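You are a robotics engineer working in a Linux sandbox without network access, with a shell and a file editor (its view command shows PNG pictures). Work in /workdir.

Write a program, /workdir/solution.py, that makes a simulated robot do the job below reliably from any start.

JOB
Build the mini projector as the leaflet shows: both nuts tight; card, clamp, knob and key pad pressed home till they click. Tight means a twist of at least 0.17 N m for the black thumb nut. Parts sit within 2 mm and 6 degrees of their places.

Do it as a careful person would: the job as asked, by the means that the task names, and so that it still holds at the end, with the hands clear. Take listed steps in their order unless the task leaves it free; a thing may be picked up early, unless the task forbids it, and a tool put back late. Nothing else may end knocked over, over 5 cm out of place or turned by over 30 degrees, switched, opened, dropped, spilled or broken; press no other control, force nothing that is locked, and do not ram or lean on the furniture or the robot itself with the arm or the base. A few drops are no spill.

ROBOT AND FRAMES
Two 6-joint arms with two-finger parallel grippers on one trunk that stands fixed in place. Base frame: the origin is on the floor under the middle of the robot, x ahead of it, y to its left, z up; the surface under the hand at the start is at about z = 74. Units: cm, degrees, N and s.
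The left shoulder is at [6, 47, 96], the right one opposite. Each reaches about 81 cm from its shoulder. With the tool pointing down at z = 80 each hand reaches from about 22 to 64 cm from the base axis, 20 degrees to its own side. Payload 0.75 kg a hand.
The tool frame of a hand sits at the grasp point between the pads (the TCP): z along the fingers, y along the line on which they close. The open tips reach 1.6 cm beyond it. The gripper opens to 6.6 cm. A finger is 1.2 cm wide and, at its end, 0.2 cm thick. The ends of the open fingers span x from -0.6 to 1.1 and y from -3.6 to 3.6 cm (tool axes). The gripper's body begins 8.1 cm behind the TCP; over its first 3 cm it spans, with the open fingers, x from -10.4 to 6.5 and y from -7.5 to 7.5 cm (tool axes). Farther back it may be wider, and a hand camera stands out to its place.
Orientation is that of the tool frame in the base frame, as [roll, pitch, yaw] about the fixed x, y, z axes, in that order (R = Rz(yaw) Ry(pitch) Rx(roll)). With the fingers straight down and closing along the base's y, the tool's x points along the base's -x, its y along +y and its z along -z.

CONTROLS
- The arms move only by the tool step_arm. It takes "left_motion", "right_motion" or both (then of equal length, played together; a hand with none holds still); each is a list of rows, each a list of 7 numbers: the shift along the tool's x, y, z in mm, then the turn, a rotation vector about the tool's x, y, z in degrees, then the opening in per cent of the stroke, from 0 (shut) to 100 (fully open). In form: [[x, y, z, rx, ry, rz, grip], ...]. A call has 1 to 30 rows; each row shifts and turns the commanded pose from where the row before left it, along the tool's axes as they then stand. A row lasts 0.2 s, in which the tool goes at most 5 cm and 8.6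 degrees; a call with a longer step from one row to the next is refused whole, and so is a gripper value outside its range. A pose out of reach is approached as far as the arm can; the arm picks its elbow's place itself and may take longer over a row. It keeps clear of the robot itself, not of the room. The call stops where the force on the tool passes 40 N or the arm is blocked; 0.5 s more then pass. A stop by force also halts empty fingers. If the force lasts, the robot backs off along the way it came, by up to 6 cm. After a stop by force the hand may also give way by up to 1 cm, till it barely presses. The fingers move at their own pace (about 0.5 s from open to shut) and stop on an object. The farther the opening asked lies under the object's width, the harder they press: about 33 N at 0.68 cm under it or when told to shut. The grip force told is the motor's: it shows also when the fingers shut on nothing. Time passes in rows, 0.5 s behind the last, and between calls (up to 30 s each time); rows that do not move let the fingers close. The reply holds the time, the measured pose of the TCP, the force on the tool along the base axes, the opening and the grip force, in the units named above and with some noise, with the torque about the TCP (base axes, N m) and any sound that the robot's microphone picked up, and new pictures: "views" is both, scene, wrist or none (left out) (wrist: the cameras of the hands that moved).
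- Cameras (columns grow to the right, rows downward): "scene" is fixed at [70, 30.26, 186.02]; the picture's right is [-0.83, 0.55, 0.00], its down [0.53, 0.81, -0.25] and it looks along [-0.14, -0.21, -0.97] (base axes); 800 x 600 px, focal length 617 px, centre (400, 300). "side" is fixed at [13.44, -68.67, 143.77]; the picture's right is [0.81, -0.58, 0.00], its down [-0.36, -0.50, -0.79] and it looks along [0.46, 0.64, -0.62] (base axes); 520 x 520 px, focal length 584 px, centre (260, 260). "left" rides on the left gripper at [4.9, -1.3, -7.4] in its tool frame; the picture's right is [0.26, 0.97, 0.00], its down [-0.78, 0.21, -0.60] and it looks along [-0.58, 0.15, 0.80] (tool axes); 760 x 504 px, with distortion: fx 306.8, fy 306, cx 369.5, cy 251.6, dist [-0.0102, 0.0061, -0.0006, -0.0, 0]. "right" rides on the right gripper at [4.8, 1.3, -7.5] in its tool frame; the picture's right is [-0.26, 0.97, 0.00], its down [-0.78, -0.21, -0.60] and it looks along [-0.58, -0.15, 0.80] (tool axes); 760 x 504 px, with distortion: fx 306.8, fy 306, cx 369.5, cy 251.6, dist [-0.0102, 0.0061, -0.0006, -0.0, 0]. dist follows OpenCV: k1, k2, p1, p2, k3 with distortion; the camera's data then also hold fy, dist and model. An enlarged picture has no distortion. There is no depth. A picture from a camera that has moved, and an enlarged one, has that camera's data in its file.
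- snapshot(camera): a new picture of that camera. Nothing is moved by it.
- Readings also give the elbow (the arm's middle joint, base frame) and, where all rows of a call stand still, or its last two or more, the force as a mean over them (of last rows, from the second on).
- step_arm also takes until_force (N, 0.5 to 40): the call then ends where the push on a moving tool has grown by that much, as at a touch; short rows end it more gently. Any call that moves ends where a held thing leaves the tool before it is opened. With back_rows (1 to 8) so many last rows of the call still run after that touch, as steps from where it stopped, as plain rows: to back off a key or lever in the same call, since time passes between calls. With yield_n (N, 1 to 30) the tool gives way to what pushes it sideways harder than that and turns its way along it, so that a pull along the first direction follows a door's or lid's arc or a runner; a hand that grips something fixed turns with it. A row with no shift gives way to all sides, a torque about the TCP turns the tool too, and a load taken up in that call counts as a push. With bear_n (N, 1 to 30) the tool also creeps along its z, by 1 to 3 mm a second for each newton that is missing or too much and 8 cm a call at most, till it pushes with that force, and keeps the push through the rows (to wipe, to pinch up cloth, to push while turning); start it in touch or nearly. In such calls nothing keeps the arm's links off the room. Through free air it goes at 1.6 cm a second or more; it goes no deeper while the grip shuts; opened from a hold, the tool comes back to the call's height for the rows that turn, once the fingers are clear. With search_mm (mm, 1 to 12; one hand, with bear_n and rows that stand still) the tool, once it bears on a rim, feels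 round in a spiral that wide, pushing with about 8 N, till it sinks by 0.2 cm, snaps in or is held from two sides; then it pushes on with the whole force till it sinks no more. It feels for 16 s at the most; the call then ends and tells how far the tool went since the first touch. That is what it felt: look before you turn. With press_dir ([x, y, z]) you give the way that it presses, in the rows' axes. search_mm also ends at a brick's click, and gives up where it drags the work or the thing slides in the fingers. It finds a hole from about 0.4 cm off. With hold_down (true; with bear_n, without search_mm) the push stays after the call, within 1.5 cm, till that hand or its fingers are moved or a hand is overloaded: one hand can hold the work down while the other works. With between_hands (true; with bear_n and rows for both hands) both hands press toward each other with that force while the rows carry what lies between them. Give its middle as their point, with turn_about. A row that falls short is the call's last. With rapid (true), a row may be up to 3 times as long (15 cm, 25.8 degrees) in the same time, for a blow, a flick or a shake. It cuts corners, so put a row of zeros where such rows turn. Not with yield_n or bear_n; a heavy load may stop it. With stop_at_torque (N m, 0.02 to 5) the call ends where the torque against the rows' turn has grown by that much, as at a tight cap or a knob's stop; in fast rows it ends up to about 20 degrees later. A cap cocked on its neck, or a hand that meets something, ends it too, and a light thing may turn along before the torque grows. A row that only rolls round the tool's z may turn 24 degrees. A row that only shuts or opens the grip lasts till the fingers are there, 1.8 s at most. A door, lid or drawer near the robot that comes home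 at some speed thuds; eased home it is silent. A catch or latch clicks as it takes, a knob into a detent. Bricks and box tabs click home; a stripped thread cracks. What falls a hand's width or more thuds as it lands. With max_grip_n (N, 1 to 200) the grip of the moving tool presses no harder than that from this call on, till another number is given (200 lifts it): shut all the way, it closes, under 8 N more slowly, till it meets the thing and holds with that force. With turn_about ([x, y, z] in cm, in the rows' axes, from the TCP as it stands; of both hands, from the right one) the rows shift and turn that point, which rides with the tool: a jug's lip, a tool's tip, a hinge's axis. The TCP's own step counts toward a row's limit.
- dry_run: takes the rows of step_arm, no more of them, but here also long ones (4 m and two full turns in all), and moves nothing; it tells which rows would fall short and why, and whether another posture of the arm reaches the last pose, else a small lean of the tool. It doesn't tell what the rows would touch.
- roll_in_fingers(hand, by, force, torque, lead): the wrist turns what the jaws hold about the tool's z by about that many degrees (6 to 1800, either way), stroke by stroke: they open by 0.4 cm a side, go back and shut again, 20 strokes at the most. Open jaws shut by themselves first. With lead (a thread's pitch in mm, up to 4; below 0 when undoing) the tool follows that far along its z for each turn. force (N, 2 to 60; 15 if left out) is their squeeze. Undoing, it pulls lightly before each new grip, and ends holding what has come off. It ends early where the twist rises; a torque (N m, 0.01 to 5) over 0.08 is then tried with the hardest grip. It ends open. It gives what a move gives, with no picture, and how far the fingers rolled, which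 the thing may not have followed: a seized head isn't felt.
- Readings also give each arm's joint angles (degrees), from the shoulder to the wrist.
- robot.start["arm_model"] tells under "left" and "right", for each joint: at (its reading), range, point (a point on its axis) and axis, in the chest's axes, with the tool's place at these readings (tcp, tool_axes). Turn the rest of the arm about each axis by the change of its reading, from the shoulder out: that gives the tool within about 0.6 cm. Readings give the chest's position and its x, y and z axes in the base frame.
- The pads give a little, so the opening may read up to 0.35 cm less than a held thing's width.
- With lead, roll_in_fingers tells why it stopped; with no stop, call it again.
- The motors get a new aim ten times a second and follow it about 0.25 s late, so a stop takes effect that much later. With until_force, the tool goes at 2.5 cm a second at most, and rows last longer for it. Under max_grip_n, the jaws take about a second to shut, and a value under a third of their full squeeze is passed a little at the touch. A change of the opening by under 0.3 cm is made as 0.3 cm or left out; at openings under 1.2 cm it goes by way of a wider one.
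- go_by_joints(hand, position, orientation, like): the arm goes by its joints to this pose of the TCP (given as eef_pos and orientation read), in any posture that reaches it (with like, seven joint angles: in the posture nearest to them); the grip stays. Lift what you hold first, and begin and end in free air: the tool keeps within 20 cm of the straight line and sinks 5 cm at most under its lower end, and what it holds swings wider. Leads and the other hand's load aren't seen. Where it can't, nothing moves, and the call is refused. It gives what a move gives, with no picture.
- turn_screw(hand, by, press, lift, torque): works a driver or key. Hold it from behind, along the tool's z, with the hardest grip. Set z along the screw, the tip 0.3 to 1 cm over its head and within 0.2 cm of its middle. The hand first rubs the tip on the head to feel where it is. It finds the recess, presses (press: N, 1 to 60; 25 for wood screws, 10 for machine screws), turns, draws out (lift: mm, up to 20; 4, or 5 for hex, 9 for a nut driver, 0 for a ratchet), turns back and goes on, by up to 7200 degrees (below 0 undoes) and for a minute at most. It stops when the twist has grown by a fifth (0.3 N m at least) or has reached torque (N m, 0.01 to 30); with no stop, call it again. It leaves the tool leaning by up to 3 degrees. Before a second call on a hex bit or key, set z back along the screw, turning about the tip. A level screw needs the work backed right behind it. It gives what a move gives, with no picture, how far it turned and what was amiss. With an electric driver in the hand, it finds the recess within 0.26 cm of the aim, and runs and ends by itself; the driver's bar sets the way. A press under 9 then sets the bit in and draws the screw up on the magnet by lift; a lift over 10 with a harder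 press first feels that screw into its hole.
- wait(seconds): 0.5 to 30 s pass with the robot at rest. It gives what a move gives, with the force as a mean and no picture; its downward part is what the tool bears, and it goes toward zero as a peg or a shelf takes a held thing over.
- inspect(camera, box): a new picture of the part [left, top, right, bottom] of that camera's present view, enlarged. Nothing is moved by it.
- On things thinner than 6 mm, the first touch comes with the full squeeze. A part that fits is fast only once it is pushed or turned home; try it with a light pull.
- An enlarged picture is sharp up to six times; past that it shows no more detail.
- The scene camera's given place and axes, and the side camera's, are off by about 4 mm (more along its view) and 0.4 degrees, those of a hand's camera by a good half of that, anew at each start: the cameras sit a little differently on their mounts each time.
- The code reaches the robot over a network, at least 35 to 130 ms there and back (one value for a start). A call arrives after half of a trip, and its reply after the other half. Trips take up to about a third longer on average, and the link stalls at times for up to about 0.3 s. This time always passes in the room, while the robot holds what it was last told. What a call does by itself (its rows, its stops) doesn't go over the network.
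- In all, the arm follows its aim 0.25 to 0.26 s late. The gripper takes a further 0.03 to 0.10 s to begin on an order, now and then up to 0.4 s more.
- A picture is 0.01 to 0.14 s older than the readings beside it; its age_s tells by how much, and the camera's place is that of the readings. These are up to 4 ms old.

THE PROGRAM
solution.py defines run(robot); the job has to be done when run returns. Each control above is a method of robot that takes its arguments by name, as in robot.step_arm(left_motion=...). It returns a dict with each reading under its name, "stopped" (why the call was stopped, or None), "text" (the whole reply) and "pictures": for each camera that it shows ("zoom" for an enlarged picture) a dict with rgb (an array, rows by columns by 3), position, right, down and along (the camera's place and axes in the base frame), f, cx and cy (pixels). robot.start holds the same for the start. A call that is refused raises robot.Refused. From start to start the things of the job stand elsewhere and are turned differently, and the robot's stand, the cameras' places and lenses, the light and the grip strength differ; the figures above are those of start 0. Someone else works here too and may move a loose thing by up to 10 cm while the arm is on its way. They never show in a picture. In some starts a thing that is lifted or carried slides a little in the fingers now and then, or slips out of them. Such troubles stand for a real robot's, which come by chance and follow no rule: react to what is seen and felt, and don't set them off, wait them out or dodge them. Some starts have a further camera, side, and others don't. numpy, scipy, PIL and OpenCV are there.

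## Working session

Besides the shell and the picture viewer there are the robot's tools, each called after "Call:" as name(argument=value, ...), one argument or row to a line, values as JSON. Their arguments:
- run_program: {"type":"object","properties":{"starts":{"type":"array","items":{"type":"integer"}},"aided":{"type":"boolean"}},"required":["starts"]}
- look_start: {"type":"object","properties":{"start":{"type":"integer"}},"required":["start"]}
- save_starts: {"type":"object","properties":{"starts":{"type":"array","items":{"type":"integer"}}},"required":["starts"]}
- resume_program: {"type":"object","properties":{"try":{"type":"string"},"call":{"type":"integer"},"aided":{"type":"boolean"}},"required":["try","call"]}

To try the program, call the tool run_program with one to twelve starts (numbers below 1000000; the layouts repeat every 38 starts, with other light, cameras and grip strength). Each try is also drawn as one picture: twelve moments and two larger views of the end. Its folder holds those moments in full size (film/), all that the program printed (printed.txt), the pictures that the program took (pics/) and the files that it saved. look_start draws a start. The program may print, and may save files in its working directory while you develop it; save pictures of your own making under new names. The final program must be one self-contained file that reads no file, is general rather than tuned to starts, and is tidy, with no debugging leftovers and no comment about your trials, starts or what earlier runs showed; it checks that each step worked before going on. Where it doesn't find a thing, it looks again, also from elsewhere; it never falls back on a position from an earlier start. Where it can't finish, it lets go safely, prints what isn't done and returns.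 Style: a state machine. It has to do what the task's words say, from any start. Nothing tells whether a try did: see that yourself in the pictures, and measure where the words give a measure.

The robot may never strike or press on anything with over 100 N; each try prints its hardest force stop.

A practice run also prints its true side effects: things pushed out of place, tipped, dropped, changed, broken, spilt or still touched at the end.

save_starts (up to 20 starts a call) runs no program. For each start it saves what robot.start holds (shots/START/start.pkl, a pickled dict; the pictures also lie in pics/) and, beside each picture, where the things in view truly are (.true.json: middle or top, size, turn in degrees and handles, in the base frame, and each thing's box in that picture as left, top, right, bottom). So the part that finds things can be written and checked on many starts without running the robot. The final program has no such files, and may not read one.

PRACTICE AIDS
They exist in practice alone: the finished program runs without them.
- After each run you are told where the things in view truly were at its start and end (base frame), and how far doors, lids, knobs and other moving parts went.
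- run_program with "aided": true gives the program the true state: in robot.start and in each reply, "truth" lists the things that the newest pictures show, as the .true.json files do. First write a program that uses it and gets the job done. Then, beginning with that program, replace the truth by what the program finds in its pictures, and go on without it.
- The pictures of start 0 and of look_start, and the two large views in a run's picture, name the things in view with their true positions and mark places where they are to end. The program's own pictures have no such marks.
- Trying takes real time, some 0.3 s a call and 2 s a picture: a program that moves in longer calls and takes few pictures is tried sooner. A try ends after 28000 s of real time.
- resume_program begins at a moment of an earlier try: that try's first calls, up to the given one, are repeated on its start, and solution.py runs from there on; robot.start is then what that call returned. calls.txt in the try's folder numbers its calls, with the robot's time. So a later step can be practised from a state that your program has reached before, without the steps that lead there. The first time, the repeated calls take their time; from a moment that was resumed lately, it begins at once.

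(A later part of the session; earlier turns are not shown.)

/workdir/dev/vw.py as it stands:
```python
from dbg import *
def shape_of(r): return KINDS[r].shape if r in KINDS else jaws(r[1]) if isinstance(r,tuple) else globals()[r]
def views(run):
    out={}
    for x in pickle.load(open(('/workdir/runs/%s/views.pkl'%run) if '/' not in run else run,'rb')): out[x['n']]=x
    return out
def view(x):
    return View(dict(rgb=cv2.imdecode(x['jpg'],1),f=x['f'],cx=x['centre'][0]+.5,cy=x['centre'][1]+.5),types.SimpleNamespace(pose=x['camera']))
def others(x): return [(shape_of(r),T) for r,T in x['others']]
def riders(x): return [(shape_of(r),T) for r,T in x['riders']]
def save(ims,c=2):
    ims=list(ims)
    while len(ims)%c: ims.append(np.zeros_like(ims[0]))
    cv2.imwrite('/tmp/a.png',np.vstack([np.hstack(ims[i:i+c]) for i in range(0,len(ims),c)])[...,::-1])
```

Call:
run_program(
  starts=[1,5,6,10,11,12,13,14,17,18,20,25],
  aided=true,
)

```text
start 1: the program ran to its end; ended at 2013 s after 1045 calls; force stops 0; side effects: none; picture: runs/031_start1/film.png
truly, at the start (base frame, cm): projector chassis middle [31.9, 19.1, 77.5], turned -86.0 degrees; finned lamp block middle [59.6, 47.8, 76.2], turned 2.0 degrees; reflector funnel middle [32.0, 58.1, 76.2], turned 31.0 degrees; grooved lens plate middle [40.5, 52.4, 76.8], turned -85.0 degrees; orange heat filter middle [41.2, 44.4, 76.8], turned -85.0 degrees; blue picture panel middle [40.2, 56.4, 76.8], turned -85.0 degrees; grooved lens plate middle [41.5, 40.4, 76.8], turned -85.0 degrees; green framed mirror middle [40.9, 48.4, 76.8], turned -85.0 degrees; cooling fan middle [47.4, 19.0, 76.0], turned -84.0 degrees; green main board middle [52.0, 6.2, 75.0], turned -17.0 degrees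; speaker middle [47.7, 29.9, 75.1], turned -27.0 degrees; projector lens middle [21.8, 0.9, 75.8], turned 134.0 degrees; white projector cover middle [49.2, -12.0, 77.4], turned 93.0 degrees; red driver card middle [31.5, 40.7, 75.8], turned -101.0 degrees; yellow lens clamp middle [21.0, 16.7, 74.6], turned 89.0 degrees; black thumb nut middle [20.1, 8.7, 74.6], turned -101.0 degrees
truly, at the end (base frame, cm): projector chassis middle [29.0, 54.9, 78.4], turned 1.0 degrees; finned lamp block middle [21.3, 57.2, 77.1], turned 1.0 degrees; reflector funnel middle [24.2, 57.2, 77.4], turned 1.0 degrees; grooved lens plate middle [26.5, 57.2, 77.6], turned 1.0 degrees; orange heat filter middle [27.9, 57.3, 77.8], turned 1.0 degrees; blue picture panel middle [29.3, 57.3, 77.9], turned 1.0 degrees; grooved lens plate middle [30.7, 57.3, 78.1], turned 1.0 degrees; green framed mirror middle [34.8, 57.4, 78.5], turned 46.0 degrees; cooling fan middle [22.5, 51.5, 77.0], turned -179.0 degrees; green main board middle [26.2, 51.3, 76.9], turned 1.0 degrees; speaker middle [30.5, 51.4, 76.9], turned 1.0 degrees; projector lens middle [34.7, 50.3, 78.8], turned 1.0 degrees; white projector cover middle [28.8, 54.9, 79.9], turned 1.0 degrees; red driver card middle [25.8, 52.4, 77.4], turned -179.0 degrees; yellow lens clamp middle [34.8, 52.9, 78.7], turned 1.0 degrees; black thumb nut middle [20.4, 49.7, 80.6], turned -69.0 degrees

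start 5: the program ran to its end; ended at 2277 s after 1702 calls; force stops 0; side effects: none; picture: runs/031_start5/film.png
truly, at the start (base frame, cm): projector chassis middle [44.6, 11.3, 77.5], turned 85.0 degrees; finned lamp block middle [39.8, 28.6, 76.2], turned 104.0 degrees; reflector funnel middle [52.8, 53.0, 76.2], turned 70.0 degrees; grooved lens plate middle [48.0, 41.0, 76.8], turned -90.0 degrees; orange heat filter middle [48.0, 33.0, 76.8], turned -90.0 degrees; blue picture panel middle [48.0, 45.0, 76.8], turned -90.0 degrees; grooved lens plate middle [48.0, 29.0, 76.8], turned -90.0 degrees; green framed mirror middle [48.0, 37.0, 76.8], turned -90.0 degrees; cooling fan middle [54.2, -6.9, 76.0], turned -43.0 degrees; green main board middle [56.8, 21.4, 75.0], turned 75.0 degrees; speaker middle [40.0, 50.5, 75.1], turned 68.0 degrees; projector lens middle [29.5, 6.8, 75.8], turned -100.0 degrees; white projector cover middle [54.4, -30.3, 77.4], turned 87.0 degrees; red driver card middle [23.6, 25.0, 75.8], turned -121.0 degrees; yellow lens clamp middle [58.2, -14.2, 74.6], turned 67.0 degrees; black thumb nut middle [57.5, -0.2, 74.6], turned 139.0 degrees
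truly, at the end (base frame, cm): projector chassis middle [35.8, 4.7, 77.5], turned 2.0 degrees; finned lamp block middle [28.0, 6.8, 77.0], turned 2.0 degrees; reflector funnel middle [30.9, 6.9, 77.0], turned 2.0 degrees; grooved lens plate middle [33.3, 7.0, 77.0], turned 2.0 degrees; orange heat filter middle [34.7, 7.0, 77.0], turned 2.0 degrees; blue picture panel middle [36.1, 7.1, 77.0], turned 2.0 degrees; grooved lens plate middle [37.5, 7.1, 77.0], turned 2.0 degrees; green framed mirror middle [41.4, 7.3, 77.0], turned 47.0 degrees; cooling fan middle [29.2, 1.1, 76.8], turned -178.0 degrees; green main board middle [33.0, 1.1, 76.3], turned 2.0 degrees; speaker middle [37.2, 1.2, 75.9], turned -178.0 degrees; projector lens middle [41.7, 0.2, 77.4], turned 2.0 degrees; white projector cover middle [35.7, 4.6, 79.0], turned 2.0 degrees; red driver card middle [32.5, 2.1, 76.8], turned 1.0 degrees; yellow lens clamp middle [41.6, 2.8, 77.2], turned -178.0 degrees; black thumb nut middle [43.9, 9.9, 80.6], turned -2.0 degrees

start 6: the program ran to its end; ended at 1807 s after 1146 calls; force stops 0; side effects: none; picture: runs/031_start6/film.png
truly, at the start (base frame, cm): projector chassis middle [51.4, 0.2, 77.5], turned -89.0 degrees; finned lamp block middle [50.8, 30.3, 76.2], turned -99.0 degrees; reflector funnel middle [33.8, 33.9, 76.2], turned -128.0 degrees; grooved lens plate middle [64.0, 34.3, 76.8], turned -89.0 degrees; orange heat filter middle [64.1, 26.3, 76.8], turned -89.0 degrees; blue picture panel middle [63.9, 38.3, 76.8], turned -89.0 degrees; grooved lens plate middle [64.2, 22.3, 76.8], turned -89.0 degrees; green framed mirror middle [64.0, 30.3, 76.8], turned -89.0 degrees; cooling fan middle [42.7,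 25.5, 76.0], turned -96.0 degrees; green main board middle [33.2, 6.5, 75.0], turned 106.0 degrees; speaker middle [44.7, 48.4, 75.1], turned -114.0 degrees; projector lens middle [63.7, 3.3, 75.8], turned 1.0 degrees; white projector cover middle [62.3, -27.1, 77.4], turned -74.0 degrees; red driver card middle [33.6, 21.1, 75.8], turned -107.0 degrees; yellow lens clamp middle [38.3, -4.6, 74.6], turned -143.0 degrees; black thumb nut middle [60.3, -13.3, 74.6], turned 89.0 degrees
truly, at the end (base frame, cm): projector chassis middle [53.3, 30.8, 78.5], turned -143.0 degrees; finned lamp block middle [60.9, 33.5, 78.8], turned -143.0 degrees; reflector funnel middle [58.6, 31.7, 78.5], turned -143.0 degrees; grooved lens plate middle [56.7, 30.3, 78.3], turned -143.0 degrees; orange heat filter middle [55.6, 29.5, 78.2], turned -143.0 degrees; blue picture panel middle [54.5, 28.7, 78.1], turned -143.0 degrees; grooved lens plate middle [53.3, 27.8, 78.0], turned -143.0 degrees; green framed mirror middle [50.2, 25.4, 77.7], turned 82.0 degrees; cooling fan middle [56.6, 37.4, 78.1], turned 37.0 degrees; green main board middle [53.6, 35.3, 77.3], turned -143.0 degrees; speaker middle [50.2, 32.8, 77.1], turned 29.0 degrees; projector lens middle [45.8, 31.0, 77.6], turned -139.0 degrees; white projector cover middle [53.2, 30.8, 80.0], turned -143.0 degrees; red driver card middle [54.6, 34.6, 77.9], turned 37.0 degrees; yellow lens clamp middle [47.5, 28.9, 77.6], turned 38.0 degrees; black thumb nut middle [56.7, 39.8, 81.9], turned -43.0 degrees

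start 10: the program ran to its end; ended at 1567 s after 955 calls; force stops 5, the hardest at 55 N; side effects: none; picture: runs/031_start10/film.png
truly, at the start (base frame, cm): projector chassis middle [37.2, 12.6, 77.5], turned 173.0 degrees; finned lamp block middle [52.5, 45.0, 76.2], turned 154.0 degrees; reflector funnel middle [20.6, 45.9, 76.2], turned -20.0 degrees; grooved lens plate middle [43.0, 41.0, 76.8], turned -90.0 degrees; orange heat filter middle [43.0, 33.0, 76.8], turned -90.0 degrees; blue picture panel middle [43.0, 45.0, 76.8], turned -90.0 degrees; grooved lens plate middle [43.0, 29.0, 76.8], turned -90.0 degrees; green framed mirror middle [43.0, 37.0, 76.8], turned -90.0 degrees; cooling fan middle [33.1, 29.9, 76.0], turned 56.0 degrees; green main board middle [27.8, 46.9, 75.0], turned 45.0 degrees; speaker middle [30.8, 38.8, 75.1], turned -174.0 degrees; projector lens middle [35.3, -18.6, 75.8], turned 74.0 degrees; white projector cover middle [51.9, -22.8, 77.4], turned -67.0 degrees; red driver card middle [22.5, 26.4, 75.8], turned -89.0 degrees; yellow lens clamp middle [19.7, 6.1, 74.6], turned 85.0 degrees; black thumb nut middle [24.2, -27.5, 74.6], turned 5.0 degrees
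truly, at the end (base frame, cm): projector chassis middle [25.7, -41.2, 77.5], turned 104.0 degrees; finned lamp block middle [25.3, -49.3, 77.0], turned 104.0 degrees; reflector funnel middle [24.5, -46.4, 77.0], turned 104.0 degrees; grooved lens plate middle [24.0, -44.2, 77.0], turned 104.0 degrees; orange heat filter middle [23.6, -42.8, 77.0], turned 104.0 degrees; blue picture panel middle [23.3, -41.4, 77.0], turned 104.0 degrees; grooved lens plate middle [22.9, -40.1, 77.0], turned 104.0 degrees; green framed mirror middle [22.0, -36.2, 77.0], turned 149.0 degrees; cooling fan middle [30.5, -46.8, 76.8], turned -76.0 degrees; green main board middle [29.8, -43.2, 76.3], turned 104.0 degrees; speaker middle [28.8, -39.1, 75.9], turned 104.0 degrees; projector lens middle [28.8, -34.4, 77.4], turned 104.0 degrees; white projector cover middle [25.8, -41.3, 79.0], turned 104.0 degrees; red driver card middle [28.8, -43.9, 76.8], turned 103.0 degrees; yellow lens clamp middle [26.3, -35.1, 77.2], turned -76.0 degrees; black thumb nut middle [18.8, -34.4, 80.6], turned 13.0 degrees

start 11: the program ran to its end; ended at 1698 s after 777 calls; force stops 0; side effects: pj clamp on the floor; picture: runs/031_start11/film.png
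truly, at the start (base frame, cm): projector chassis middle [49.8, 12.9, 77.5], turned 1.0 degrees; finned lamp block middle [33.8, 39.2, 76.2], turned -95.0 degrees; reflector funnel middle [28.4, 45.4, 76.2], turned -39.0 degrees; grooved lens plate middle [47.3, 51.0, 76.8], turned -79.0 degrees; orange heat filter middle [48.8, 43.1, 76.8], turned -79.0 degrees; blue picture panel middle [46.5, 54.9, 76.8], turned -79.0 degrees; grooved lens plate middle [49.5, 39.2, 76.8], turned -79.0 degrees; green framed mirror middle [48.0, 47.1, 76.8], turned -79.0 degrees; cooling fan middle [64.2, 28.6, 76.0], turned 11.0 degrees; green main board middle [34.5, 10.0, 75.0], turned -110.0 degrees; speaker middle [37.2, 23.1, 75.1], turned 132.0 degrees; projector lens middle [30.0, 0.3, 75.8], turned -131.0 degrees; white projector cover middle [62.4, -23.9, 77.4], turned -77.0 degrees; red driver card middle [29.6, 29.0, 75.8], turned -67.0 degrees; yellow lens clamp middle [37.0, -16.3, 74.6], turned -107.0 degrees; black thumb nut middle [55.7, -2.6, 74.6], turned -109.0 degrees
truly, at the end (base frame, cm): projector chassis middle [33.6, 6.4, 77.5], turned -166.0 degrees; finned lamp block middle [41.7, 6.0, 77.0], turned -166.0 degrees; reflector funnel middle [38.8, 5.3, 77.0], turned -166.0 degrees; grooved lens plate middle [36.5, 4.7, 77.0], turned -165.0 degrees; orange heat filter middle [35.2, 4.3, 77.0], turned -165.0 degrees; blue picture panel middle [33.8, 4.0, 77.0], turned -166.0 degrees; grooved lens plate middle [32.5, 3.7, 77.0], turned -166.0 degrees; green framed mirror middle [28.6, 2.7, 77.0], turned -121.0 degrees; cooling fan middle [39.2, 11.3, 76.8], turned 14.0 degrees; green main board middle [35.5, 10.5, 76.3], turned -166.0 degrees; speaker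 middle [31.5, 9.5, 75.9], turned -166.0 degrees; projector lens middle [26.8, 9.5, 77.4], turned -166.0 degrees; white projector cover middle [62.4, -23.9, 77.4], turned -77.0 degrees; red driver card middle [36.2, 9.5, 76.8], turned 14.0 degrees; yellow lens clamp middle [-57.6, -39.4, 0.6], turned 67.0 degrees; black thumb nut middle [55.7, -2.6, 74.6], turned -109.0 degrees

start 12: the program ran to its end; ended at 1204 s after 776 calls; force stops 0; side effects: none; picture: runs/031_start12/film.png
truly, at the start (base frame, cm): projector chassis middle [51.2, -0.2, 77.5], turned 171.0 degrees; finned lamp block middle [31.7, 32.7, 76.2], turned -96.0 degrees; reflector funnel middle [42.1, 12.2, 76.2], turned 162.0 degrees; grooved lens plate middle [53.4, 27.8, 76.8], turned -77.0 degrees; orange heat filter middle [55.2, 20.0, 76.8], turned -77.0 degrees; blue picture panel middle [52.5, 31.7, 76.8], turned -77.0 degrees; grooved lens plate middle [56.1, 16.1, 76.8], turned -77.0 degrees; green framed mirror middle [54.3, 23.9, 76.8], turned -77.0 degrees; cooling fan middle [37.0, 8.8, 76.0], turned 15.0 degrees; green main board middle [59.0, 38.6, 75.0], turned -175.0 degrees; speaker middle [35.3, 16.2, 75.1], turned 32.0 degrees; projector lens middle [39.7, -25.5, 75.8], turned 81.0 degrees; white projector cover middle [60.8, -31.1, 77.4], turned -41.0 degrees; red driver card middle [29.3, 12.4, 75.8], turned -67.0 degrees; yellow lens clamp middle [35.2, -39.7, 74.6], turned -80.0 degrees; black thumb nut middle [55.7, -12.7, 74.6], turned -150.0 degrees
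truly, at the end (base frame, cm): projector chassis middle [30.6, 0.7, 77.5], turned -179.0 degrees; finned lamp block middle [38.4, -1.6, 77.0], turned -179.0 degrees; reflector funnel middle [35.4, -1.7, 77.0], turned -179.0 degrees; grooved lens plate middle [33.1, -1.7, 77.0], turned -179.0 degrees; orange heat filter middle [31.7, -1.7, 77.0], turned 1.0 degrees; blue picture panel middle [30.3, -1.7, 77.0], turned -179.0 degrees; grooved lens plate middle [28.9, -1.8, 77.0], turned 1.0 degrees; green framed mirror middle [24.9, -1.8, 77.0], turned -134.0 degrees; cooling fan middle [37.2, 4.1, 76.8], turned 1.0 degrees; green main board middle [33.5, 4.2, 76.3], turned -179.0 degrees; speaker middle [29.3, 4.1, 75.9], turned -179.0 degrees; projector lens middle [24.8, 5.2, 77.4], turned -179.0 degrees; white projector cover middle [30.6, 0.7, 79.0], turned -179.0 degrees; red driver card middle [33.9, 3.1, 76.8], turned 0.0 degrees; yellow lens clamp middle [24.8, 2.7, 77.2], turned 1.0 degrees; black thumb nut middle [39.0, 5.8, 80.6], turned 151.0 degrees

start 13: the program ran to its end; ended at 143 s after 93 calls; force stops 0; side effects: pj chassis is still touched; picture: runs/031_start13/film.png
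truly, at the start (base frame, cm): projector chassis middle [51.7, -2.3, 77.5], turned -176.0 degrees; finned lamp block middle [39.8, 32.5, 76.2], turned 65.0 degrees; reflector funnel middle [40.2, 9.4, 76.2], turned 26.0 degrees; grooved lens plate middle [62.0, 33.6, 76.8], turned -79.0 degrees; orange heat filter middle [63.5, 25.7, 76.8], turned -79.0 degrees; blue picture panel middle [61.3, 37.5, 76.8], turned -79.0 degrees; grooved lens plate middle [64.3, 21.8, 76.8], turned -79.0 degrees; green framed mirror middle [62.8, 29.6, 76.8], turned -79.0 degrees; cooling fan middle [51.4, 8.3, 76.0], turned -97.0 degrees; green main board middle [66.3, 9.2, 75.0], turned -158.0 degrees; speaker middle [36.1, 41.3, 75.1], turned 13.0 degrees; projector lens middle [68.4, -8.6, 75.8], turned -72.0 degrees; white projector cover middle [61.6, -24.7, 77.4], turned -95.0 degrees; red driver card middle [44.5, 22.7, 75.8], turned -113.0 degrees; yellow lens clamp middle [36.4, -0.8, 74.6], turned 113.0 degrees; black thumb nut middle [50.4, -27.1, 74.6], turned 99.0 degrees
truly, at the end (base frame, cm): projector chassis middle [48.8, -5.1, 83.7], turned -177.0 degrees; finned lamp block middle [39.8, 32.5, 76.2], turned 65.0 degrees; reflector funnel middle [35.5, 20.6, 76.2], turned 0.0 degrees; grooved lens plate middle [62.0, 33.6, 76.8], turned -79.0 degrees; orange heat filter middle [63.5, 25.7, 76.8], turned -79.0 degrees; blue picture panel middle [61.3, 37.5, 76.8], turned -79.0 degrees; grooved lens plate middle [64.3, 21.8, 76.8], turned -79.0 degrees; green framed mirror middle [62.8, 29.6, 76.8], turned -79.0 degrees; cooling fan middle [51.4, 8.3, 76.0], turned -97.0 degrees; green main board middle [66.3, 9.2, 75.0], turned -158.0 degrees; speaker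 middle [36.1, 41.3, 75.1], turned 13.0 degrees; projector lens middle [68.4, -8.6, 75.8], turned -72.0 degrees; white projector cover middle [61.6, -24.7, 77.4], turned -95.0 degrees; red driver card middle [44.5, 22.7, 75.8], turned -113.0 degrees; yellow lens clamp middle [38.5, -20.5, 74.6], turned 30.0 degrees; black thumb nut middle [50.4, -27.1, 74.6], turned 99.0 degrees

start 14: the program ran to its end; ended at 1771 s after 1196 calls; force stops 0; side effects: none; picture: runs/031_start14/film.png
truly, at the start (base frame, cm): projector chassis middle [42.5, 1.0, 77.5], turned 96.0 degrees; finned lamp block middle [44.7, 29.9, 76.2], turned -33.0 degrees; reflector funnel middle [42.9, 42.5, 76.2], turned 62.0 degrees; grooved lens plate middle [53.7, 31.4, 76.8], turned -92.0 degrees; orange heat filter middle [53.3, 23.4, 76.8], turned -92.0 degrees; blue picture panel middle [53.8, 35.4, 76.8], turned -92.0 degrees; grooved lens plate middle [53.1, 19.4, 76.8], turned -92.0 degrees; green framed mirror middle [53.5, 27.4, 76.8], turned -92.0 degrees; cooling fan middle [58.2, 1.1, 76.0], turned 168.0 degrees; green main board middle [42.0, 22.7, 75.0], turned 39.0 degrees; speaker middle [24.9, 29.6, 75.1], turned 144.0 degrees; projector lens middle [55.1, -6.6, 75.8], turned -56.0 degrees; white projector cover middle [51.7, -37.0, 77.4], turned 51.0 degrees; red driver card middle [25.7, 20.4, 75.8], turned -76.0 degrees; yellow lens clamp middle [25.7, 6.8, 74.6], turned -23.0 degrees; black thumb nut middle [48.3, -18.6, 74.6], turned 76.0 degrees
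truly, at the end (base frame, cm): projector chassis middle [49.8, 35.1, 79.1], turned 175.0 degrees; finned lamp block middle [57.2, 32.0, 79.9], turned 175.0 degrees; reflector funnel middle [54.3, 32.3, 79.4], turned 175.0 degrees; grooved lens plate middle [51.9, 32.5, 79.0], turned 175.0 degrees; orange heat filter middle [50.6, 32.7, 78.7], turned 175.0 degrees; blue picture panel middle [49.2, 32.8, 78.5], turned -5.0 degrees; grooved lens plate middle [47.9, 32.9, 78.2], turned 175.0 degrees; green framed mirror middle [43.9, 33.3, 77.5], turned 40.0 degrees; cooling fan middle [56.7, 37.8, 79.6], turned 175.0 degrees; green main board middle [53.2, 38.3, 78.4], turned 175.0 degrees; speaker middle [49.1, 38.7, 77.6], turned -131.0 degrees; projector lens middle [44.5, 40.4, 77.9], turned 175.0 degrees; white projector cover middle [49.5, 35.2, 80.6], turned 175.0 degrees; red driver card middle [53.4, 37.2, 79.0], turned -6.0 degrees; yellow lens clamp middle [44.4, 37.8, 77.7], turned 174.0 degrees; black thumb nut middle [40.7, 30.9, 80.6], turned -37.0 degrees

start 17: the program ran to its end; ended at 1238 s after 778 calls; force stops 0; side effects: none; picture: runs/031_start17/film.png
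truly, at the start (base frame, cm): projector chassis middle [48.6, -6.7, 77.5], turned -177.0 degrees; finned lamp block middle [38.8, 21.6, 76.2], turned 103.0 degrees; reflector funnel middle [33.8, -3.9, 76.2], turned -68.0 degrees; grooved lens plate middle [52.9, 26.2, 76.8], turned -84.0 degrees; orange heat filter middle [53.8, 18.3, 76.8], turned -84.0 degrees; blue picture panel middle [52.5, 30.2, 76.8], turned -84.0 degrees; grooved lens plate middle [54.2, 14.3, 76.8], turned -84.0 degrees; green framed mirror middle [53.4, 22.3, 76.8], turned -84.0 degrees; cooling fan middle [46.3, 38.3, 76.0], turned 138.0 degrees; green main board middle [43.6, 28.1, 75.0], turned 42.0 degrees; speaker middle [63.6, -3.7, 75.1], turned 15.0 degrees; projector lens middle [33.2, -27.1, 75.8], turned -140.0 degrees; white projector cover middle [66.9, -30.3, 77.4], turned -80.0 degrees; red driver card middle [40.2, 7.1, 75.8], turned -68.0 degrees; yellow lens clamp middle [33.4, -11.4, 74.6], turned 22.0 degrees; black thumb nut middle [47.1, -19.3, 74.6], turned -101.0 degrees
truly, at the end (base frame, cm): projector chassis middle [29.2, -5.2, 77.5], turned -78.0 degrees; finned lamp block middle [29.9, 2.8, 77.0], turned -78.0 degrees; reflector funnel middle [30.5, 0.0, 77.0], turned -78.0 degrees; grooved lens plate middle [31.0, -2.4, 77.0], turned -78.0 degrees; orange heat filter middle [31.3, -3.7, 77.0], turned -78.0 degrees; blue picture panel middle [31.6, -5.1, 77.0], turned 102.0 degrees; grooved lens plate middle [31.8, -6.5, 77.0], turned -78.0 degrees; green framed mirror middle [32.7, -10.3, 77.0], turned -33.0 degrees; cooling fan middle [24.6, 0.6, 76.8], turned 102.0 degrees; green main board middle [25.2, -3.0, 76.3], turned -78.0 degrees; speaker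 middle [26.0, -7.2, 75.9], turned -78.0 degrees; projector lens middle [25.8, -11.8, 77.4], turned -77.0 degrees; white projector cover middle [29.1, -5.2, 79.0], turned -78.0 degrees; red driver card middle [26.2, -2.4, 76.8], turned -79.0 degrees; yellow lens clamp middle [28.3, -11.3, 77.2], turned -78.0 degrees; black thumb nut middle [35.7, -12.3, 80.6], turned -106.0 degrees

start 18: the program ran to its end; ended at 727 s after 466 calls; force stops 0; side effects: none; picture: runs/031_start18/film.png
truly, at the start (base frame, cm): projector chassis middle [51.2, 4.7, 77.5], turned -98.0 degrees; finned lamp block middle [69.4, 20.0, 76.2], turned 1.0 degrees; reflector funnel middle [48.9, 37.7, 76.2], turned -173.0 degrees; grooved lens plate middle [56.6, 38.0, 76.8], turned -90.0 degrees; orange heat filter middle [56.7, 30.0, 76.8], turned -90.0 degrees; blue picture panel middle [56.6, 42.0, 76.8], turned -90.0 degrees; grooved lens plate middle [56.7, 26.0, 76.8], turned -90.0 degrees; green framed mirror middle [56.6, 34.0, 76.8], turned -90.0 degrees; cooling fan middle [34.6, 14.1, 76.0], turned 69.0 degrees; green main board middle [37.7, 20.1, 75.0], turned -10.0 degrees; speaker middle [71.0, 37.6, 75.1], turned -57.0 degrees; projector lens middle [66.4, 8.5, 75.8], turned 135.0 degrees; white projector cover middle [69.5, -30.4, 77.4], turned 52.0 degrees; red driver card middle [46.2, 25.7, 75.8], turned -79.0 degrees; yellow lens clamp middle [37.4, 0.7, 74.6], turned 55.0 degrees; black thumb nut middle [54.0, -39.7, 74.6], turned -103.0 degrees
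truly, at the end (base frame, cm): projector chassis middle [41.7, 5.8, 77.5], turned -122.0 degrees; finned lamp block middle [47.8, 11.1, 77.0], turned -122.0 degrees; reflector funnel middle [46.2, 8.6, 77.0], turned -121.0 degrees; grooved lens plate middle [45.0, 6.5, 77.0], turned -122.0 degrees; orange heat filter middle [44.2, 5.4, 77.0], turned -122.0 degrees; blue picture panel middle [43.5, 4.2, 77.0], turned 58.0 degrees; grooved lens plate middle [42.8, 3.0, 77.0], turned -122.0 degrees; green framed mirror middle [40.7, -0.4, 77.0], turned -77.0 degrees; cooling fan middle [42.3, 13.2, 76.8], turned -123.0 degrees; green main board middle [40.2, 10.1, 76.3], turned -122.0 degrees; speaker middle [38.1, 6.5, 75.9], turned 58.0 degrees; projector lens middle [34.7, 3.3, 77.4], turned -122.0 degrees; white projector cover middle [69.5, -30.4, 77.4], turned 52.0 degrees; red driver card middle [41.3, 9.9, 76.8], turned -123.0 degrees; yellow lens clamp middle [36.9, 1.9, 77.2], turned -122.0 degrees; black thumb nut middle [54.0, -39.7, 74.6], turned -103.0 degrees

start 20: the program ran to its end; ended at 1834 s after 1444 calls; force stops 0; side effects: none; picture: runs/031_start20/film.png
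truly, at the start (base frame, cm): projector chassis middle [38.3, 8.5, 77.5], turned -88.0 degrees; finned lamp block middle [28.5, 36.5, 76.2], turned -149.0 degrees; reflector funnel middle [56.5, 38.8, 76.2], turned -161.0 degrees; grooved lens plate middle [48.6, 44.1, 76.8], turned -92.0 degrees; orange heat filter middle [48.4, 36.1, 76.8], turned -92.0 degrees; blue picture panel middle [48.8, 48.1, 76.8], turned -92.0 degrees; grooved lens plate middle [48.3, 32.1, 76.8], turned -92.0 degrees; green framed mirror middle [48.5, 40.1, 76.8], turned -92.0 degrees; cooling fan middle [32.1, 46.2, 76.0], turned 178.0 degrees; green main board middle [55.5, 12.0, 75.0], turned -117.0 degrees; speaker middle [40.2, 23.2, 75.1], turned -4.0 degrees; projector lens middle [31.7, -26.6, 75.8], turned -33.0 degrees; white projector cover middle [49.1, -24.4, 77.4], turned 177.0 degrees; red driver card middle [25.9, 18.4, 75.8], turned -62.0 degrees; yellow lens clamp middle [51.7, 3.4, 74.6], turned 99.0 degrees; black thumb nut middle [26.1, -12.9, 74.6], turned 13.0 degrees
truly, at the end (base frame, cm): projector chassis middle [39.8, 22.6, 78.4], turned -16.0 degrees; finned lamp block middle [33.0, 27.0, 78.2], turned -16.0 degrees; reflector funnel middle [35.8, 26.2, 78.2], turned -16.0 degrees; grooved lens plate middle [38.1, 25.6, 78.2], turned -16.0 degrees; orange heat filter middle [39.5, 25.2, 78.2], turned -16.0 degrees; blue picture panel middle [40.8, 24.8, 78.2], turned -16.0 degrees; grooved lens plate middle [42.2, 24.4, 78.2], turned -16.0 degrees; green framed mirror middle [46.0, 23.3, 78.2], turned 28.0 degrees; cooling fan middle [32.6, 21.3, 77.1], turned 164.0 degrees; green main board middle [36.1, 20.2, 76.6], turned -16.0 degrees; speaker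 middle [40.2, 19.1, 76.2], turned -16.0 degrees; projector lens middle [44.0, 16.5, 77.5], turned -11.0 degrees; white projector cover middle [39.7, 22.3, 79.8], turned -16.0 degrees; red driver card middle [36.0, 21.3, 77.3], turned 164.0 degrees; yellow lens clamp middle [44.8, 19.0, 77.7], turned -17.0 degrees; black thumb nut middle [49.0, 24.6, 82.1], turned -23.0 degrees

start 25: the program ran to its end; ended at 1209 s after 781 calls; force stops 0; side effects: none; picture: runs/031_start25/film.png
truly, at the start (base frame, cm): projector chassis middle [40.0, 10.2, 77.5], turned -72.0 degrees; finned lamp block middle [36.5, 40.4, 76.2], turned -51.0 degrees; reflector funnel middle [48.1, 62.6, 76.2], turned 147.0 degrees; grooved lens plate middle [53.9, 45.7, 76.8], turned -70.0 degrees; orange heat filter middle [56.6, 38.1, 76.8], turned -70.0 degrees; blue picture panel middle [52.5, 49.4, 76.8], turned -70.0 degrees; grooved lens plate middle [58.0, 34.4, 76.8], turned -70.0 degrees; green framed mirror middle [55.3, 41.9, 76.8], turned -70.0 degrees; cooling fan middle [56.4, 22.4, 76.0], turned -102.0 degrees; green main board middle [68.6, 39.9, 75.0], turned 29.0 degrees; speaker middle [54.3, 15.5, 75.1], turned -61.0 degrees; projector lens middle [66.2, 4.1, 75.8], turned -117.0 degrees; white projector cover middle [69.2, -22.8, 77.4], turned 104.0 degrees; red driver card middle [34.0, 25.6, 75.8], turned -111.0 degrees; yellow lens clamp middle [54.0, 8.4, 74.6], turned 46.0 degrees; black thumb nut middle [63.5, 13.1, 74.6], turned -109.0 degrees
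truly, at the end (base frame, cm): projector chassis middle [35.9, 13.3, 77.5], turned -95.0 degrees; finned lamp block middle [38.9, 20.7, 77.0], turned -95.0 degrees; reflector funnel middle [38.7, 17.8, 77.0], turned -95.0 degrees; grooved lens plate middle [38.5, 15.4, 77.0], turned -95.0 degrees; orange heat filter middle [38.4, 14.0, 77.0], turned -95.0 degrees; blue picture panel middle [38.3, 12.6, 77.0], turned -95.0 degrees; grooved lens plate middle [38.1, 11.2, 77.0], turned 85.0 degrees; green framed mirror middle [37.8, 7.2, 77.0], turned -50.0 degrees; cooling fan middle [33.2, 20.1, 76.8], turned 85.0 degrees; green main board middle [32.7, 16.4, 76.3], turned -95.0 degrees; speaker middle [32.3, 12.2, 75.9], turned -95.0 degrees; projector lens middle [30.8, 7.8, 77.4], turned -95.0 degrees; white projector cover middle [35.9, 13.3, 79.0], turned -95.0 degrees; red driver card middle [33.8, 16.7, 76.8], turned -96.0 degrees; yellow lens clamp middle [33.3, 7.7, 77.2], turned -95.0 degrees; black thumb nut middle [40.2, 4.6, 80.6], turned -134.0 degrees
```

```bash
cd /workdir/dev; for s in 1 5 6 10 11 12 13 14 17 18 20 25; do cp ../runs/031_start$s/views.pkl ../data/v/031_$s.pkl; done; python rep.py 031 | sed 's/; the commanded pose[^>]*//; s/ v\.[0-9]*\/\.[0-9]*/ v/g' | cut -c1-1750
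```

```text
031_start1 SURVEY SWEEP | clamp | nut | board in v | speake in v | card in k0:0.23 snap p-0.07C v | funnel in v | lamp in v | orange in v | white  in v | white  in v | blue p in v | fan in v | mirror R k0:0.80 k0:0.22 k0:-0.02 v | lens in v | clamp* | clamp R k0:0.07 snap p-0.08C v | cover* | cover in v | nut in n=2173/0.26 v (nut [202.2 -56.6 -61.0] OFF) | nut* | nut in n=2244/0.32 v | keypad* | keypad in p-0.09 snap v | knob in snap p-0.26C v v v <<verify: the knob does not sit in its place>> EXAMINE <<examine: no way to take the knob>> EXAMINE <<examine: no way to take the knob>> | knob <<carry: the projector is not where it was>> SURVEY SWEEP | knob {c792 heard: thud | (left hand): the held thing left the tool} <<carry: the left arm stopped in row 12 (left hand): the held thing left the tool>> SURVEY SWEEP <<sweep: cannot find the knob>> SURVEY SWEEP <<sweep: cannot find the knob>> SURVEY SWEEP <<sweep: cannot find the knob>> SURVEY SWEEP <<sweep: cannot find the knob>> SURVEY SWEEP <<sweep: cannot find the knob>> SURVEY SWEEP <<sweep: cannot find the knob>> <<dev stop>> 

031_start5 SURVEY | lens | chassi | board in v | speake in v | card {c125 heard: thud | (left hand): the held thing left the tool} <<carry: the left arm stopped in row 15 (left hand): the held thing left the tool>> SURVEY | card in k0:0.21 snap p-0.12C v v | funnel in v | lamp in v | orange R k0:0.80 k0:0.21 v | white  in v | white  in v | blue p in v | fan in k0:0.22 v | mirror in v | lens in v | clamp* | clamp R k0:0.16 snap p-0.01C v | cover in k0:0.49 k1:0.46 k2:0.43 v | nut* | nut in n=2204/0.25 v | nut R k0:0.54 n=1916/0.04 {c647 (right hand): the held thing left the tool} n=2236/-0.01 <<screw: the nut is not on its stud>> SURVEY SWEEP <<sweep: cannot find the nut>> SURVEY SWEEP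 <<sweep: cannot find the nut>> SURVEY SWEEP <<sweep: cannot find the nut>> SURVEY SWEEP <<sweep: cannot find the nut>> SURVEY SWEEP <<sweep: cannot find the nut>> SURVEY SWEEP <<sweep: cannot find the nut>> SURVEY SWEEP <<sweep: cannot find the nut>> SURVEY SWEEP <<sweep: cannot find the nut>> SURVEY SWEEP <<sweep: cannot find the nut>> <<dev stop>> 

031_start6 SURVEY | board | clamp | chassi {c84 (left hand): the arm was blocked} <<lift: the left arm stopped in row 9 (left hand): the arm was blocked>> {c86 (left hand): the arm was blocked} <<recover: the left arm stopped in row 6 (left hand): the arm was blocked; the commanded pose is now the measure>> | chassi | board in v | speake in v v | card R k0:0.30 snap p-0.08C v | funnel in v | lamp in v | orange in v | white  in k0:0.44 k1:0.42 k2:0.41 v v v | white  R k0:0.92 k0:0.14 v v v | blue p in v | fan in v v | mirror in v | lens in v | clamp* <<grasp: the clamp has moved>> | clamp* <<approach: the clamp is not where it was>> | clamp* | clamp in snap p0.03C v | cover | cover* | cover in v | nut in k0:0.36 n=2183/0.24 v (nut [77.9 184.8 -61.0] OFF) | nut* | nut in k0:0.38 n=2180/0.30 v | keypad in snap p-0.11C {c729 (right hand): the held thing left the tool} v | knob in k0:0.10 snap p-0.24C v v <<verify: the knob does not sit in its place>> | knob <<carry: the projector is not where it was>> SURVEY SWEEP {c805 (left hand): the held thing left the tool} <<sweep: the left arm stopped in row 29 (left hand): the held thing left the tool; the commanded pose is now the>> SURVEY SWEEP <<sweep: cannot find the knob>> SURVEY SWEEP <<sweep: cannot find the knob>> SURVEY SWEEP <<sweep: cannot find the knob>> SURVEY SWEEP <<sweep: cannot find the knob>> <<dev stop>> 

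031_start10 SURVEY | clamp | knob | chassi {c84 (left hand): the held thing left the tool} <<lift: the left arm stopped in row 8 (left hand): the held thing left the tool>> SURVEY | chassi | board R k0:-0.05 v | speake in v | card R k0:0.26 snap p-0.12C v | funnel in v | lamp in v | orange in v | white  in v | white  R k0:0.76 k0:0.10 v | blue p in k0:0.35 k1:0.33 k2:0.14 v | fan in v v v | mirror R k0:0.60 k0:-0.02 v | lens <<grasp: the fingers did not close on the lens>> | lens in v | clamp* | clamp R k0:0.07 snap p-0.05C v | cover R k0:0.44 k0:-0.11 v | nut* | nut in n=2168/0.23 v | nut in n=2179/0.28 v (nut [166.5 98.5 -1.0] OFF) | keypad in snap p-0.09C v | knob in k0:-0.12 snap p-0.27C v v <<verify: the knob does not sit in its place>> | knob in p-0.39 PUSH {c795 (right hand): the force on the tool passed its limit at 44 N (the} {c808 (right hand): the force on the tool passed its limit at 41 N (the} v v <<verify: the knob does not sit in its place>> EXAMINE <<examine: no way to take the knob>> EXAMINE <<examine: no way to take the knob>> | knob <<carry: the projector is not where it was>> SURVEY SWEEP | knob {c889 (right hand): the force on the tool passed its limit at 55 N (the} <<set_down: the right arm stopped in row 6 (right hand): the force on the tool passed its limit at 55 N (the rea>> | knob {c896 (right hand): the force on the tool passed its limit at 54 N (the} <<set_down: the right arm stopped in row 5 (right hand): the force on the tool passed its limit at 54 N (the rea>> | knob {c903 (right hand): the force on the tool passed its limit at 52 N (the} <<set_down: the right arm stopped in row 5 (right hand): the force on the tool passed its limit at 52 N (the rea>> LET_GO {c908 (right hand): the force on

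031_start11 SURVEY | board | lens | chassi | board in v | speake in v | card in k0:0.27 snap p-0.07C v | funnel in k0:-0.03 v | lamp <<grasp: the lamp has moved>> | lamp in v | orange R k0:0.75 k0:0.09 v | white  in v | white  R k0:0.76 k0:0.16 v | blue p in v | fan in k0:0.33 k0:-0.05 v | mirror R k0:0.95 k0:0.36 k0:-0.01 v | lens in k0:0.57 k1:-0.07 v | clamp* {c401 heard: thud} {c402 heard: thud} | clamp <<approach: the clamp is not where it was>> SURVEY SWEEP <<sweep: cannot find the clamp>> SURVEY SWEEP <<sweep: cannot find the clamp>> SURVEY SWEEP <<sweep: cannot find the clamp>> SURVEY SWEEP <<sweep: cannot find the clamp>> SURVEY SWEEP <<sweep: cannot find the clamp>> SURVEY SWEEP <<sweep: cannot find the clamp>> SURVEY SWEEP <<sweep: cannot find the clamp>> SURVEY SWEEP <<sweep: cannot find the clamp>> SURVEY SWEEP <<sweep: cannot find the clamp>> <<dev stop>> 

031_start12 SURVEY | nut | fan | nut | chassi | board in v | speake in v | card R k0:0.26 snap p-0.11C v | funnel in v | lamp in k0:0.02 v | orange R k0:0.68 k0:0.09 v | white  in v v | white  in v | blue p in v | fan in v | mirror in v | lens in v v <<verify: the lens does not sit in its place>> | lens in v | clamp* | clamp R k0:0.25 snap p0.04C v | cover in v | nut in k0:0.38 n=2169/0.30 v (nut [-341.0 53.9 -61.0] OFF) | nut* | nut in n=2164/0.25 v | keypad in snap p-0.10C {c734 (right hand): the held thing left the tool} v | knob in k0:-0.06 p-0.23 PUSH snap v <<the projector is built>> 

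031_start13 SURVEY | funnel | clamp | chassi {c81 (right hand): the arm was blocked} <<lift: the right arm stopped in row 9 (right hand): the arm was blocked>> {c83 (right hand): the arm was blocked} <<recover: the right arm stopped in row 6 (right hand): the arm was blocked; the commanded pose is now the measu>> | chassi <<choose: a pose is out of reach>> <<recover: a pose is out of reach>> <<recover: a pose is out of reach>> <<recover: a pose is out of reach>> <<recover: a pose is out of reach>> <<recover: a pose is out of reach>> <<recover: a pose is out of reach>> <<recover: a pose is out of reach>> <<recover: a pose is out of reach>> <<dev stop>> 

031_start14 SURVEY | clamp | chassi | board in v | speake in v v | card R k0:0.17 snap p-0.05C v | funnel R k0:0.07 v | lamp in v | orange R k0:0.80 k0:0.12 v | white  R k0:0.57 k0:0.05 v | white  R k0:0.61 k0:0.07 v | blue p in v | fan | fan* | fan in v v | mirror in k0:0.58 k0:-0.04 v | lens in k0:-0.06 v | clamp* | clamp in snap p-0.08C v | cover R k0:0.17 v | nut in n=2239/0.27 v | nut* {c572 (right hand): the held thing left the tool} <<carry: the right arm stopped in row 4 (right hand): the held thing left the tool>> SURVEY | nut* <<grasp: the nut has moved>> | nut* | nut in <<screw: the nut is not on its stud>> SURVEY | nut in n=2160/0.30 v (nut [166.5 99.5 -1.0] OFF) | keypad* | keypad R k0:0.24 p0.16 PUSH snap v | knob <<grasp: the knob has moved>> | knob <<approach: the knob is not where it was>> | knob in snap p-0.37C v v v <<verify: the knob does not sit in its place>> | knob <<carry: the projector is not where it was>> SURVEY SWEEP {c876 heard: thud | (left hand): the held thing left the tool} <<sweep: the left arm stopped in row 7 (left hand): the held thing left the tool; the commanded pose is now the >> SURVEY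 SWEEP <<sweep: cannot find the knob>> SURVEY SWEEP <<sweep: cannot find the knob>> SURVEY SWEEP <<sweep: cannot find the knob>> <<dev stop>> 

031_start17 SURVEY | funnel | clamp | chassi | board R k0:0.62 k1:0.60 k2:-0.12 v | speake* | speake in v v <<verify: the speaker does not sit in its place>> | speake in v | card R k0:0.26 snap p-0.04C v v | funnel in v | lamp in v | orange in k0:0.54 k0:-0.01 v | white  in v | white  in v | blue p R k0:0.71 k0:0.02 v | fan in k0:0.18 v v | mirror* | mirror in v | lens in v | clamp* | clamp in snap p-0.06C v | cover in v | nut in n=2242/0.30 v | nut R k0:0.42 n=2179/0.27 v (nut [166.2 99.8 -1.0] OFF) | keypad in snap p-0.07C v | knob in snap p-0.23C v v v v <<the projector is built>> 

031_start18 SURVEY | clamp | chassi | board R k0:-0.06 v | speake R k0:0.54 k1:0.55 k2:-0.04 v | card R k0:0.23 snap p-0.09C v | funnel in v | lamp in v | orange in v | white  in v v v | white  in k0:0.05 v | blue p in v | fan R k0:0.44 k0:-0.10 v | mirror in k0:0.66 k0:-0.05 v | lens in k0:0.23 k0:0.16 k1:-0.09 v v v <<verify: the lens does not sit in its place>> | lens in v | clamp* | clamp in snap p-0.08C v EXAMINE <<examine: no way to take the cover>> EXAMINE <<examine: no way to take the cover>> EXAMINE <<examine: no way to take the cover>> EXAMINE <<examine: no way to take the cover>> EXAMINE <<examine: no way to take the cover>> EXAMINE <<examine: no way to take the cover>> EXAMINE <<examine: no way to take the cover>> EXAMINE <<examine: no way to take the cover>> EXAMINE <<examine: no way to take the cover>> EXAMINE <<examine: no way to take the cover>> <<dev stop>> 

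031_start20 SURVEY | chassi | board in v | speake R k0:-0.01 v | card R k0:0.31 snap p-0.10C v | funnel in v | lamp in v | orange in v | white  in v | white  R k0:0.62 k0:-0.00 v | blue p R k0:0.84 k0:0.18 v | fan in k0:0.29 k0:-0.11 v v | mirror R k0:0.54 k0:0.01 v | lens <<grasp: the fingers did not close on the lens>> | lens in v | clamp* | clamp in snap p-0.04C v | cover R k0:0.30 k0:-0.12 v | nut in n=2247/0.25 v | nut* | nut R k0:0.54 n=2232/0.27 v (nut [165.9 100.7 -1.0] OFF) | keypad in snap p-0.06C v | knob R k0:0.15 p-0.13 PUSH snap v v v <<verify: the knob does not sit in its place>> EXAMINE <<examine: no way to take the knob>> EXAMINE <<examine: no way to take the knob>> | knob <<carry: the projector is not where it was>> SURVEY {c731 (left hand): the held thing left the tool} <<survey: the left arm stopped in row 12 (left hand): the held thing left the tool>> SURVEY SWEEP <<sweep: cannot find the knob>> SURVEY SWEEP <<sweep: cannot find the knob>> SURVEY SWEEP <<sweep: cannot find the knob>> SURVEY SWEEP <<sweep: cannot find the knob>> SURVEY SWEEP <<sweep: cannot find the knob>> <<dev stop>> 

031_start25 SURVEY | chassi | board in v | speake in v | card in k0:0.14 snap p-0.02C v | funnel R k0:-0.02 v | lamp in v | orange in v | white  in v | white  R k0:1.19 k0:0.64 k0:0.13 v | blue p in v | fan R k0:1.26 k1:1.25 k2:1.22 R k0:0.54 k0:0.22 v | mirror in v | lens* | lens in v | clamp* | clamp R k0:0.12 snap p0.00C v | cover | cover* | cover in k0:0.15 v | nut* | nut in n=2249/0.28 v | nut* | nut R k0:0.44 n=2249/0.27 v (nut [165.9 100.4 -1.0] OFF) | keypad* | keypad in snap p-0.14C v | knob in snap p-0.18C v <<the projector is built>> 
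```

```bash
cd /workdir; grep -h "VERIFY #.* knob" runs/031_start*/log.txt runs/030_start*/log.txt | cut -c1-100 | head -40; cat dev/sh.py | head -20; cat dev/raw.py
```

```text
   VERIFY #226 knob snug 0.36 loose 0.46 [0.2 -0.7 -3.7] [6.0 -3.7 -7.3]
   VERIFY #228 knob snug 0.41 loose 0.54 [1.1 0.6 -4.9] [-0.2 -0.2 0.5]
   VERIFY #230 knob snug 0.44 loose 0.59 [-0.6 -1.0 -5.0] [7.6 -1.4 -0.7]
   VERIFY #233 knob snug 0.51 loose 0.64 [-0.7 -0.4 -3.5] [-2.4 2.2 -2.9]
   VERIFY #235 knob snug 0.45 loose 0.54 [-0.4 0.8 -2.4] [-6.7 -2.2 -3.0]
   VERIFY #250 knob snug 0.41 loose 0.55 [-1.2 0.7 -4.0] [-4.0 -6.9 -9.5]
   VERIFY #252 knob snug 0.42 loose 0.54 [-1.1 0.9 -4.4] [-6.9 -4.8 -1.0]
   VERIFY #238 knob snug 0.46 loose 0.51 [0.3 -0.7 -2.0] [7.2 -1.4 9.8]
   VERIFY #254 knob snug 0.59 loose 0.67 [-0.2 -0.5 -3.1] [-3.6 4.6 -5.8]
   VERIFY #256 knob snug 0.40 loose 0.54 [-0.4 1.2 -5.4] [-5.3 -5.6 -5.0]
   VERIFY #258 knob snug 0.41 loose 0.51 [1.4 0.1 -4.4] [0.0 0.1 -12.4]
   VERIFY #242 knob snug 0.44 loose 0.52 [0.9 -0.2 -3.4] [-1.9 0.3 -6.0]
   VERIFY #244 knob snug 0.41 loose 0.57 [-0.7 1.0 -4.7] [-7.8 -3.3 -0.4]
   VERIFY #246 knob snug 0.41 loose 0.50 [1.8 0.6 -5.8] [4.4 -4.6 -2.1]
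   VERIFY #248 knob snug 0.42 loose 0.40 [2.0 3.3 -7.7] [14.7 -14.4 2.4]
   VERIFY #221 knob snug 0.43 loose 0.52 [0.7 -0.4 -2.8] [-0.2 -1.7 0.2]
   VERIFY #223 knob snug 0.42 loose 0.56 [-0.4 0.9 -4.7] [-6.0 -5.7 -2.1]
   VERIFY #225 knob snug 0.43 loose 0.52 [1.4 0.3 -4.2] [2.3 -2.4 -5.0]
   VERIFY #231 knob snug 0.48 loose 0.52 [0.7 0.5 -1.7] [-6.0 4.0 -3.2]
   VERIFY #236 knob snug 0.40 loose 0.52 [0.2 -0.6 -3.5] [-2.2 1.5 3.8]
   VERIFY #238 knob snug 0.44 loose 0.56 [-0.2 0.7 -4.4] [-7.4 -4.7 6.0]
   VERIFY #261 knob snug 0.48 loose 0.49 [0.6 0.3 -0.9] [0.0 0.6 -8.5]
   VERIFY #216 knob snug 0.62 loose 0.63 [0.0 -0.2 -0.9] [-0.7 0.8 -8.9]
   VERIFY #228 knob snug 0.45 loose 0.46 [0.4 -0.4 -1.5] [1.0 1.3 -8.3]
   VERIFY #233 knob snug 0.42 loose 0.48 [0.5 0.2 -2.0] [0.0 -0.7 -5.5]
   VERIFY #309 knob snug 0.42 loose 0.48 [0.6 0.1 -1.7] [1.4 1.2 5.6]
   VERIFY #251 knob snug 0.45 loose 0.48 [0.4 -0.1 -1.5] [-0.1 0.3 8.4]
import sys,cv2,numpy as np
# usage: sh.py run ids... -> /tmp/a.png
run=sys.argv[1]; ids=sys.argv[2:]
ims=[cv2.imread('/workdir/runs/%s/o%03d.jpg'%(run,int(i))) for i in ids]
W,H=(760,504) if len(ims)<=4 else (570,378)
ims=[cv2.resize(i,(W,H),interpolation=cv2.INTER_AREA) for i in ims]
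c=min(len(ims),2 if len(ims)<=4 else 3)
while len(ims)%c: ims.append(np.zeros_like(ims[0]))
cv2.imwrite('/tmp/a.png',np.vstack([np.hstack(ims[i:i+c]) for i in range(0,len(ims),c)]))
from vw import *
import sys
# raw.py radius run:n ... -> plain crops
ims=[]; R=float(sys.argv[1])
for a in sys.argv[2:]:
    run,ns=a.split(':'); V=views('/workdir/data/v/%s.pkl'%run)
    for n in ns.split(','):
        x=V[int(n.rstrip('o'))]; v=view(x); sh=shape_of(x['name'])
        im=overlay(v,sh,x['fit'],others(x),limit=700) if n.endswith('o') else gam(v.rgb,0.6)
        ims.append(cropv(im,v,apply(x['fit'],sh.centre),R,500))
save(ims,min(3,len(ims)))
```

```bash
cd /workdir/dev; export OMP_NUM_THREADS=1; python raw.py 3.0 031_1:228,228o,230 031_10:252,252o 031_12:238
```

```text
(no output)
```

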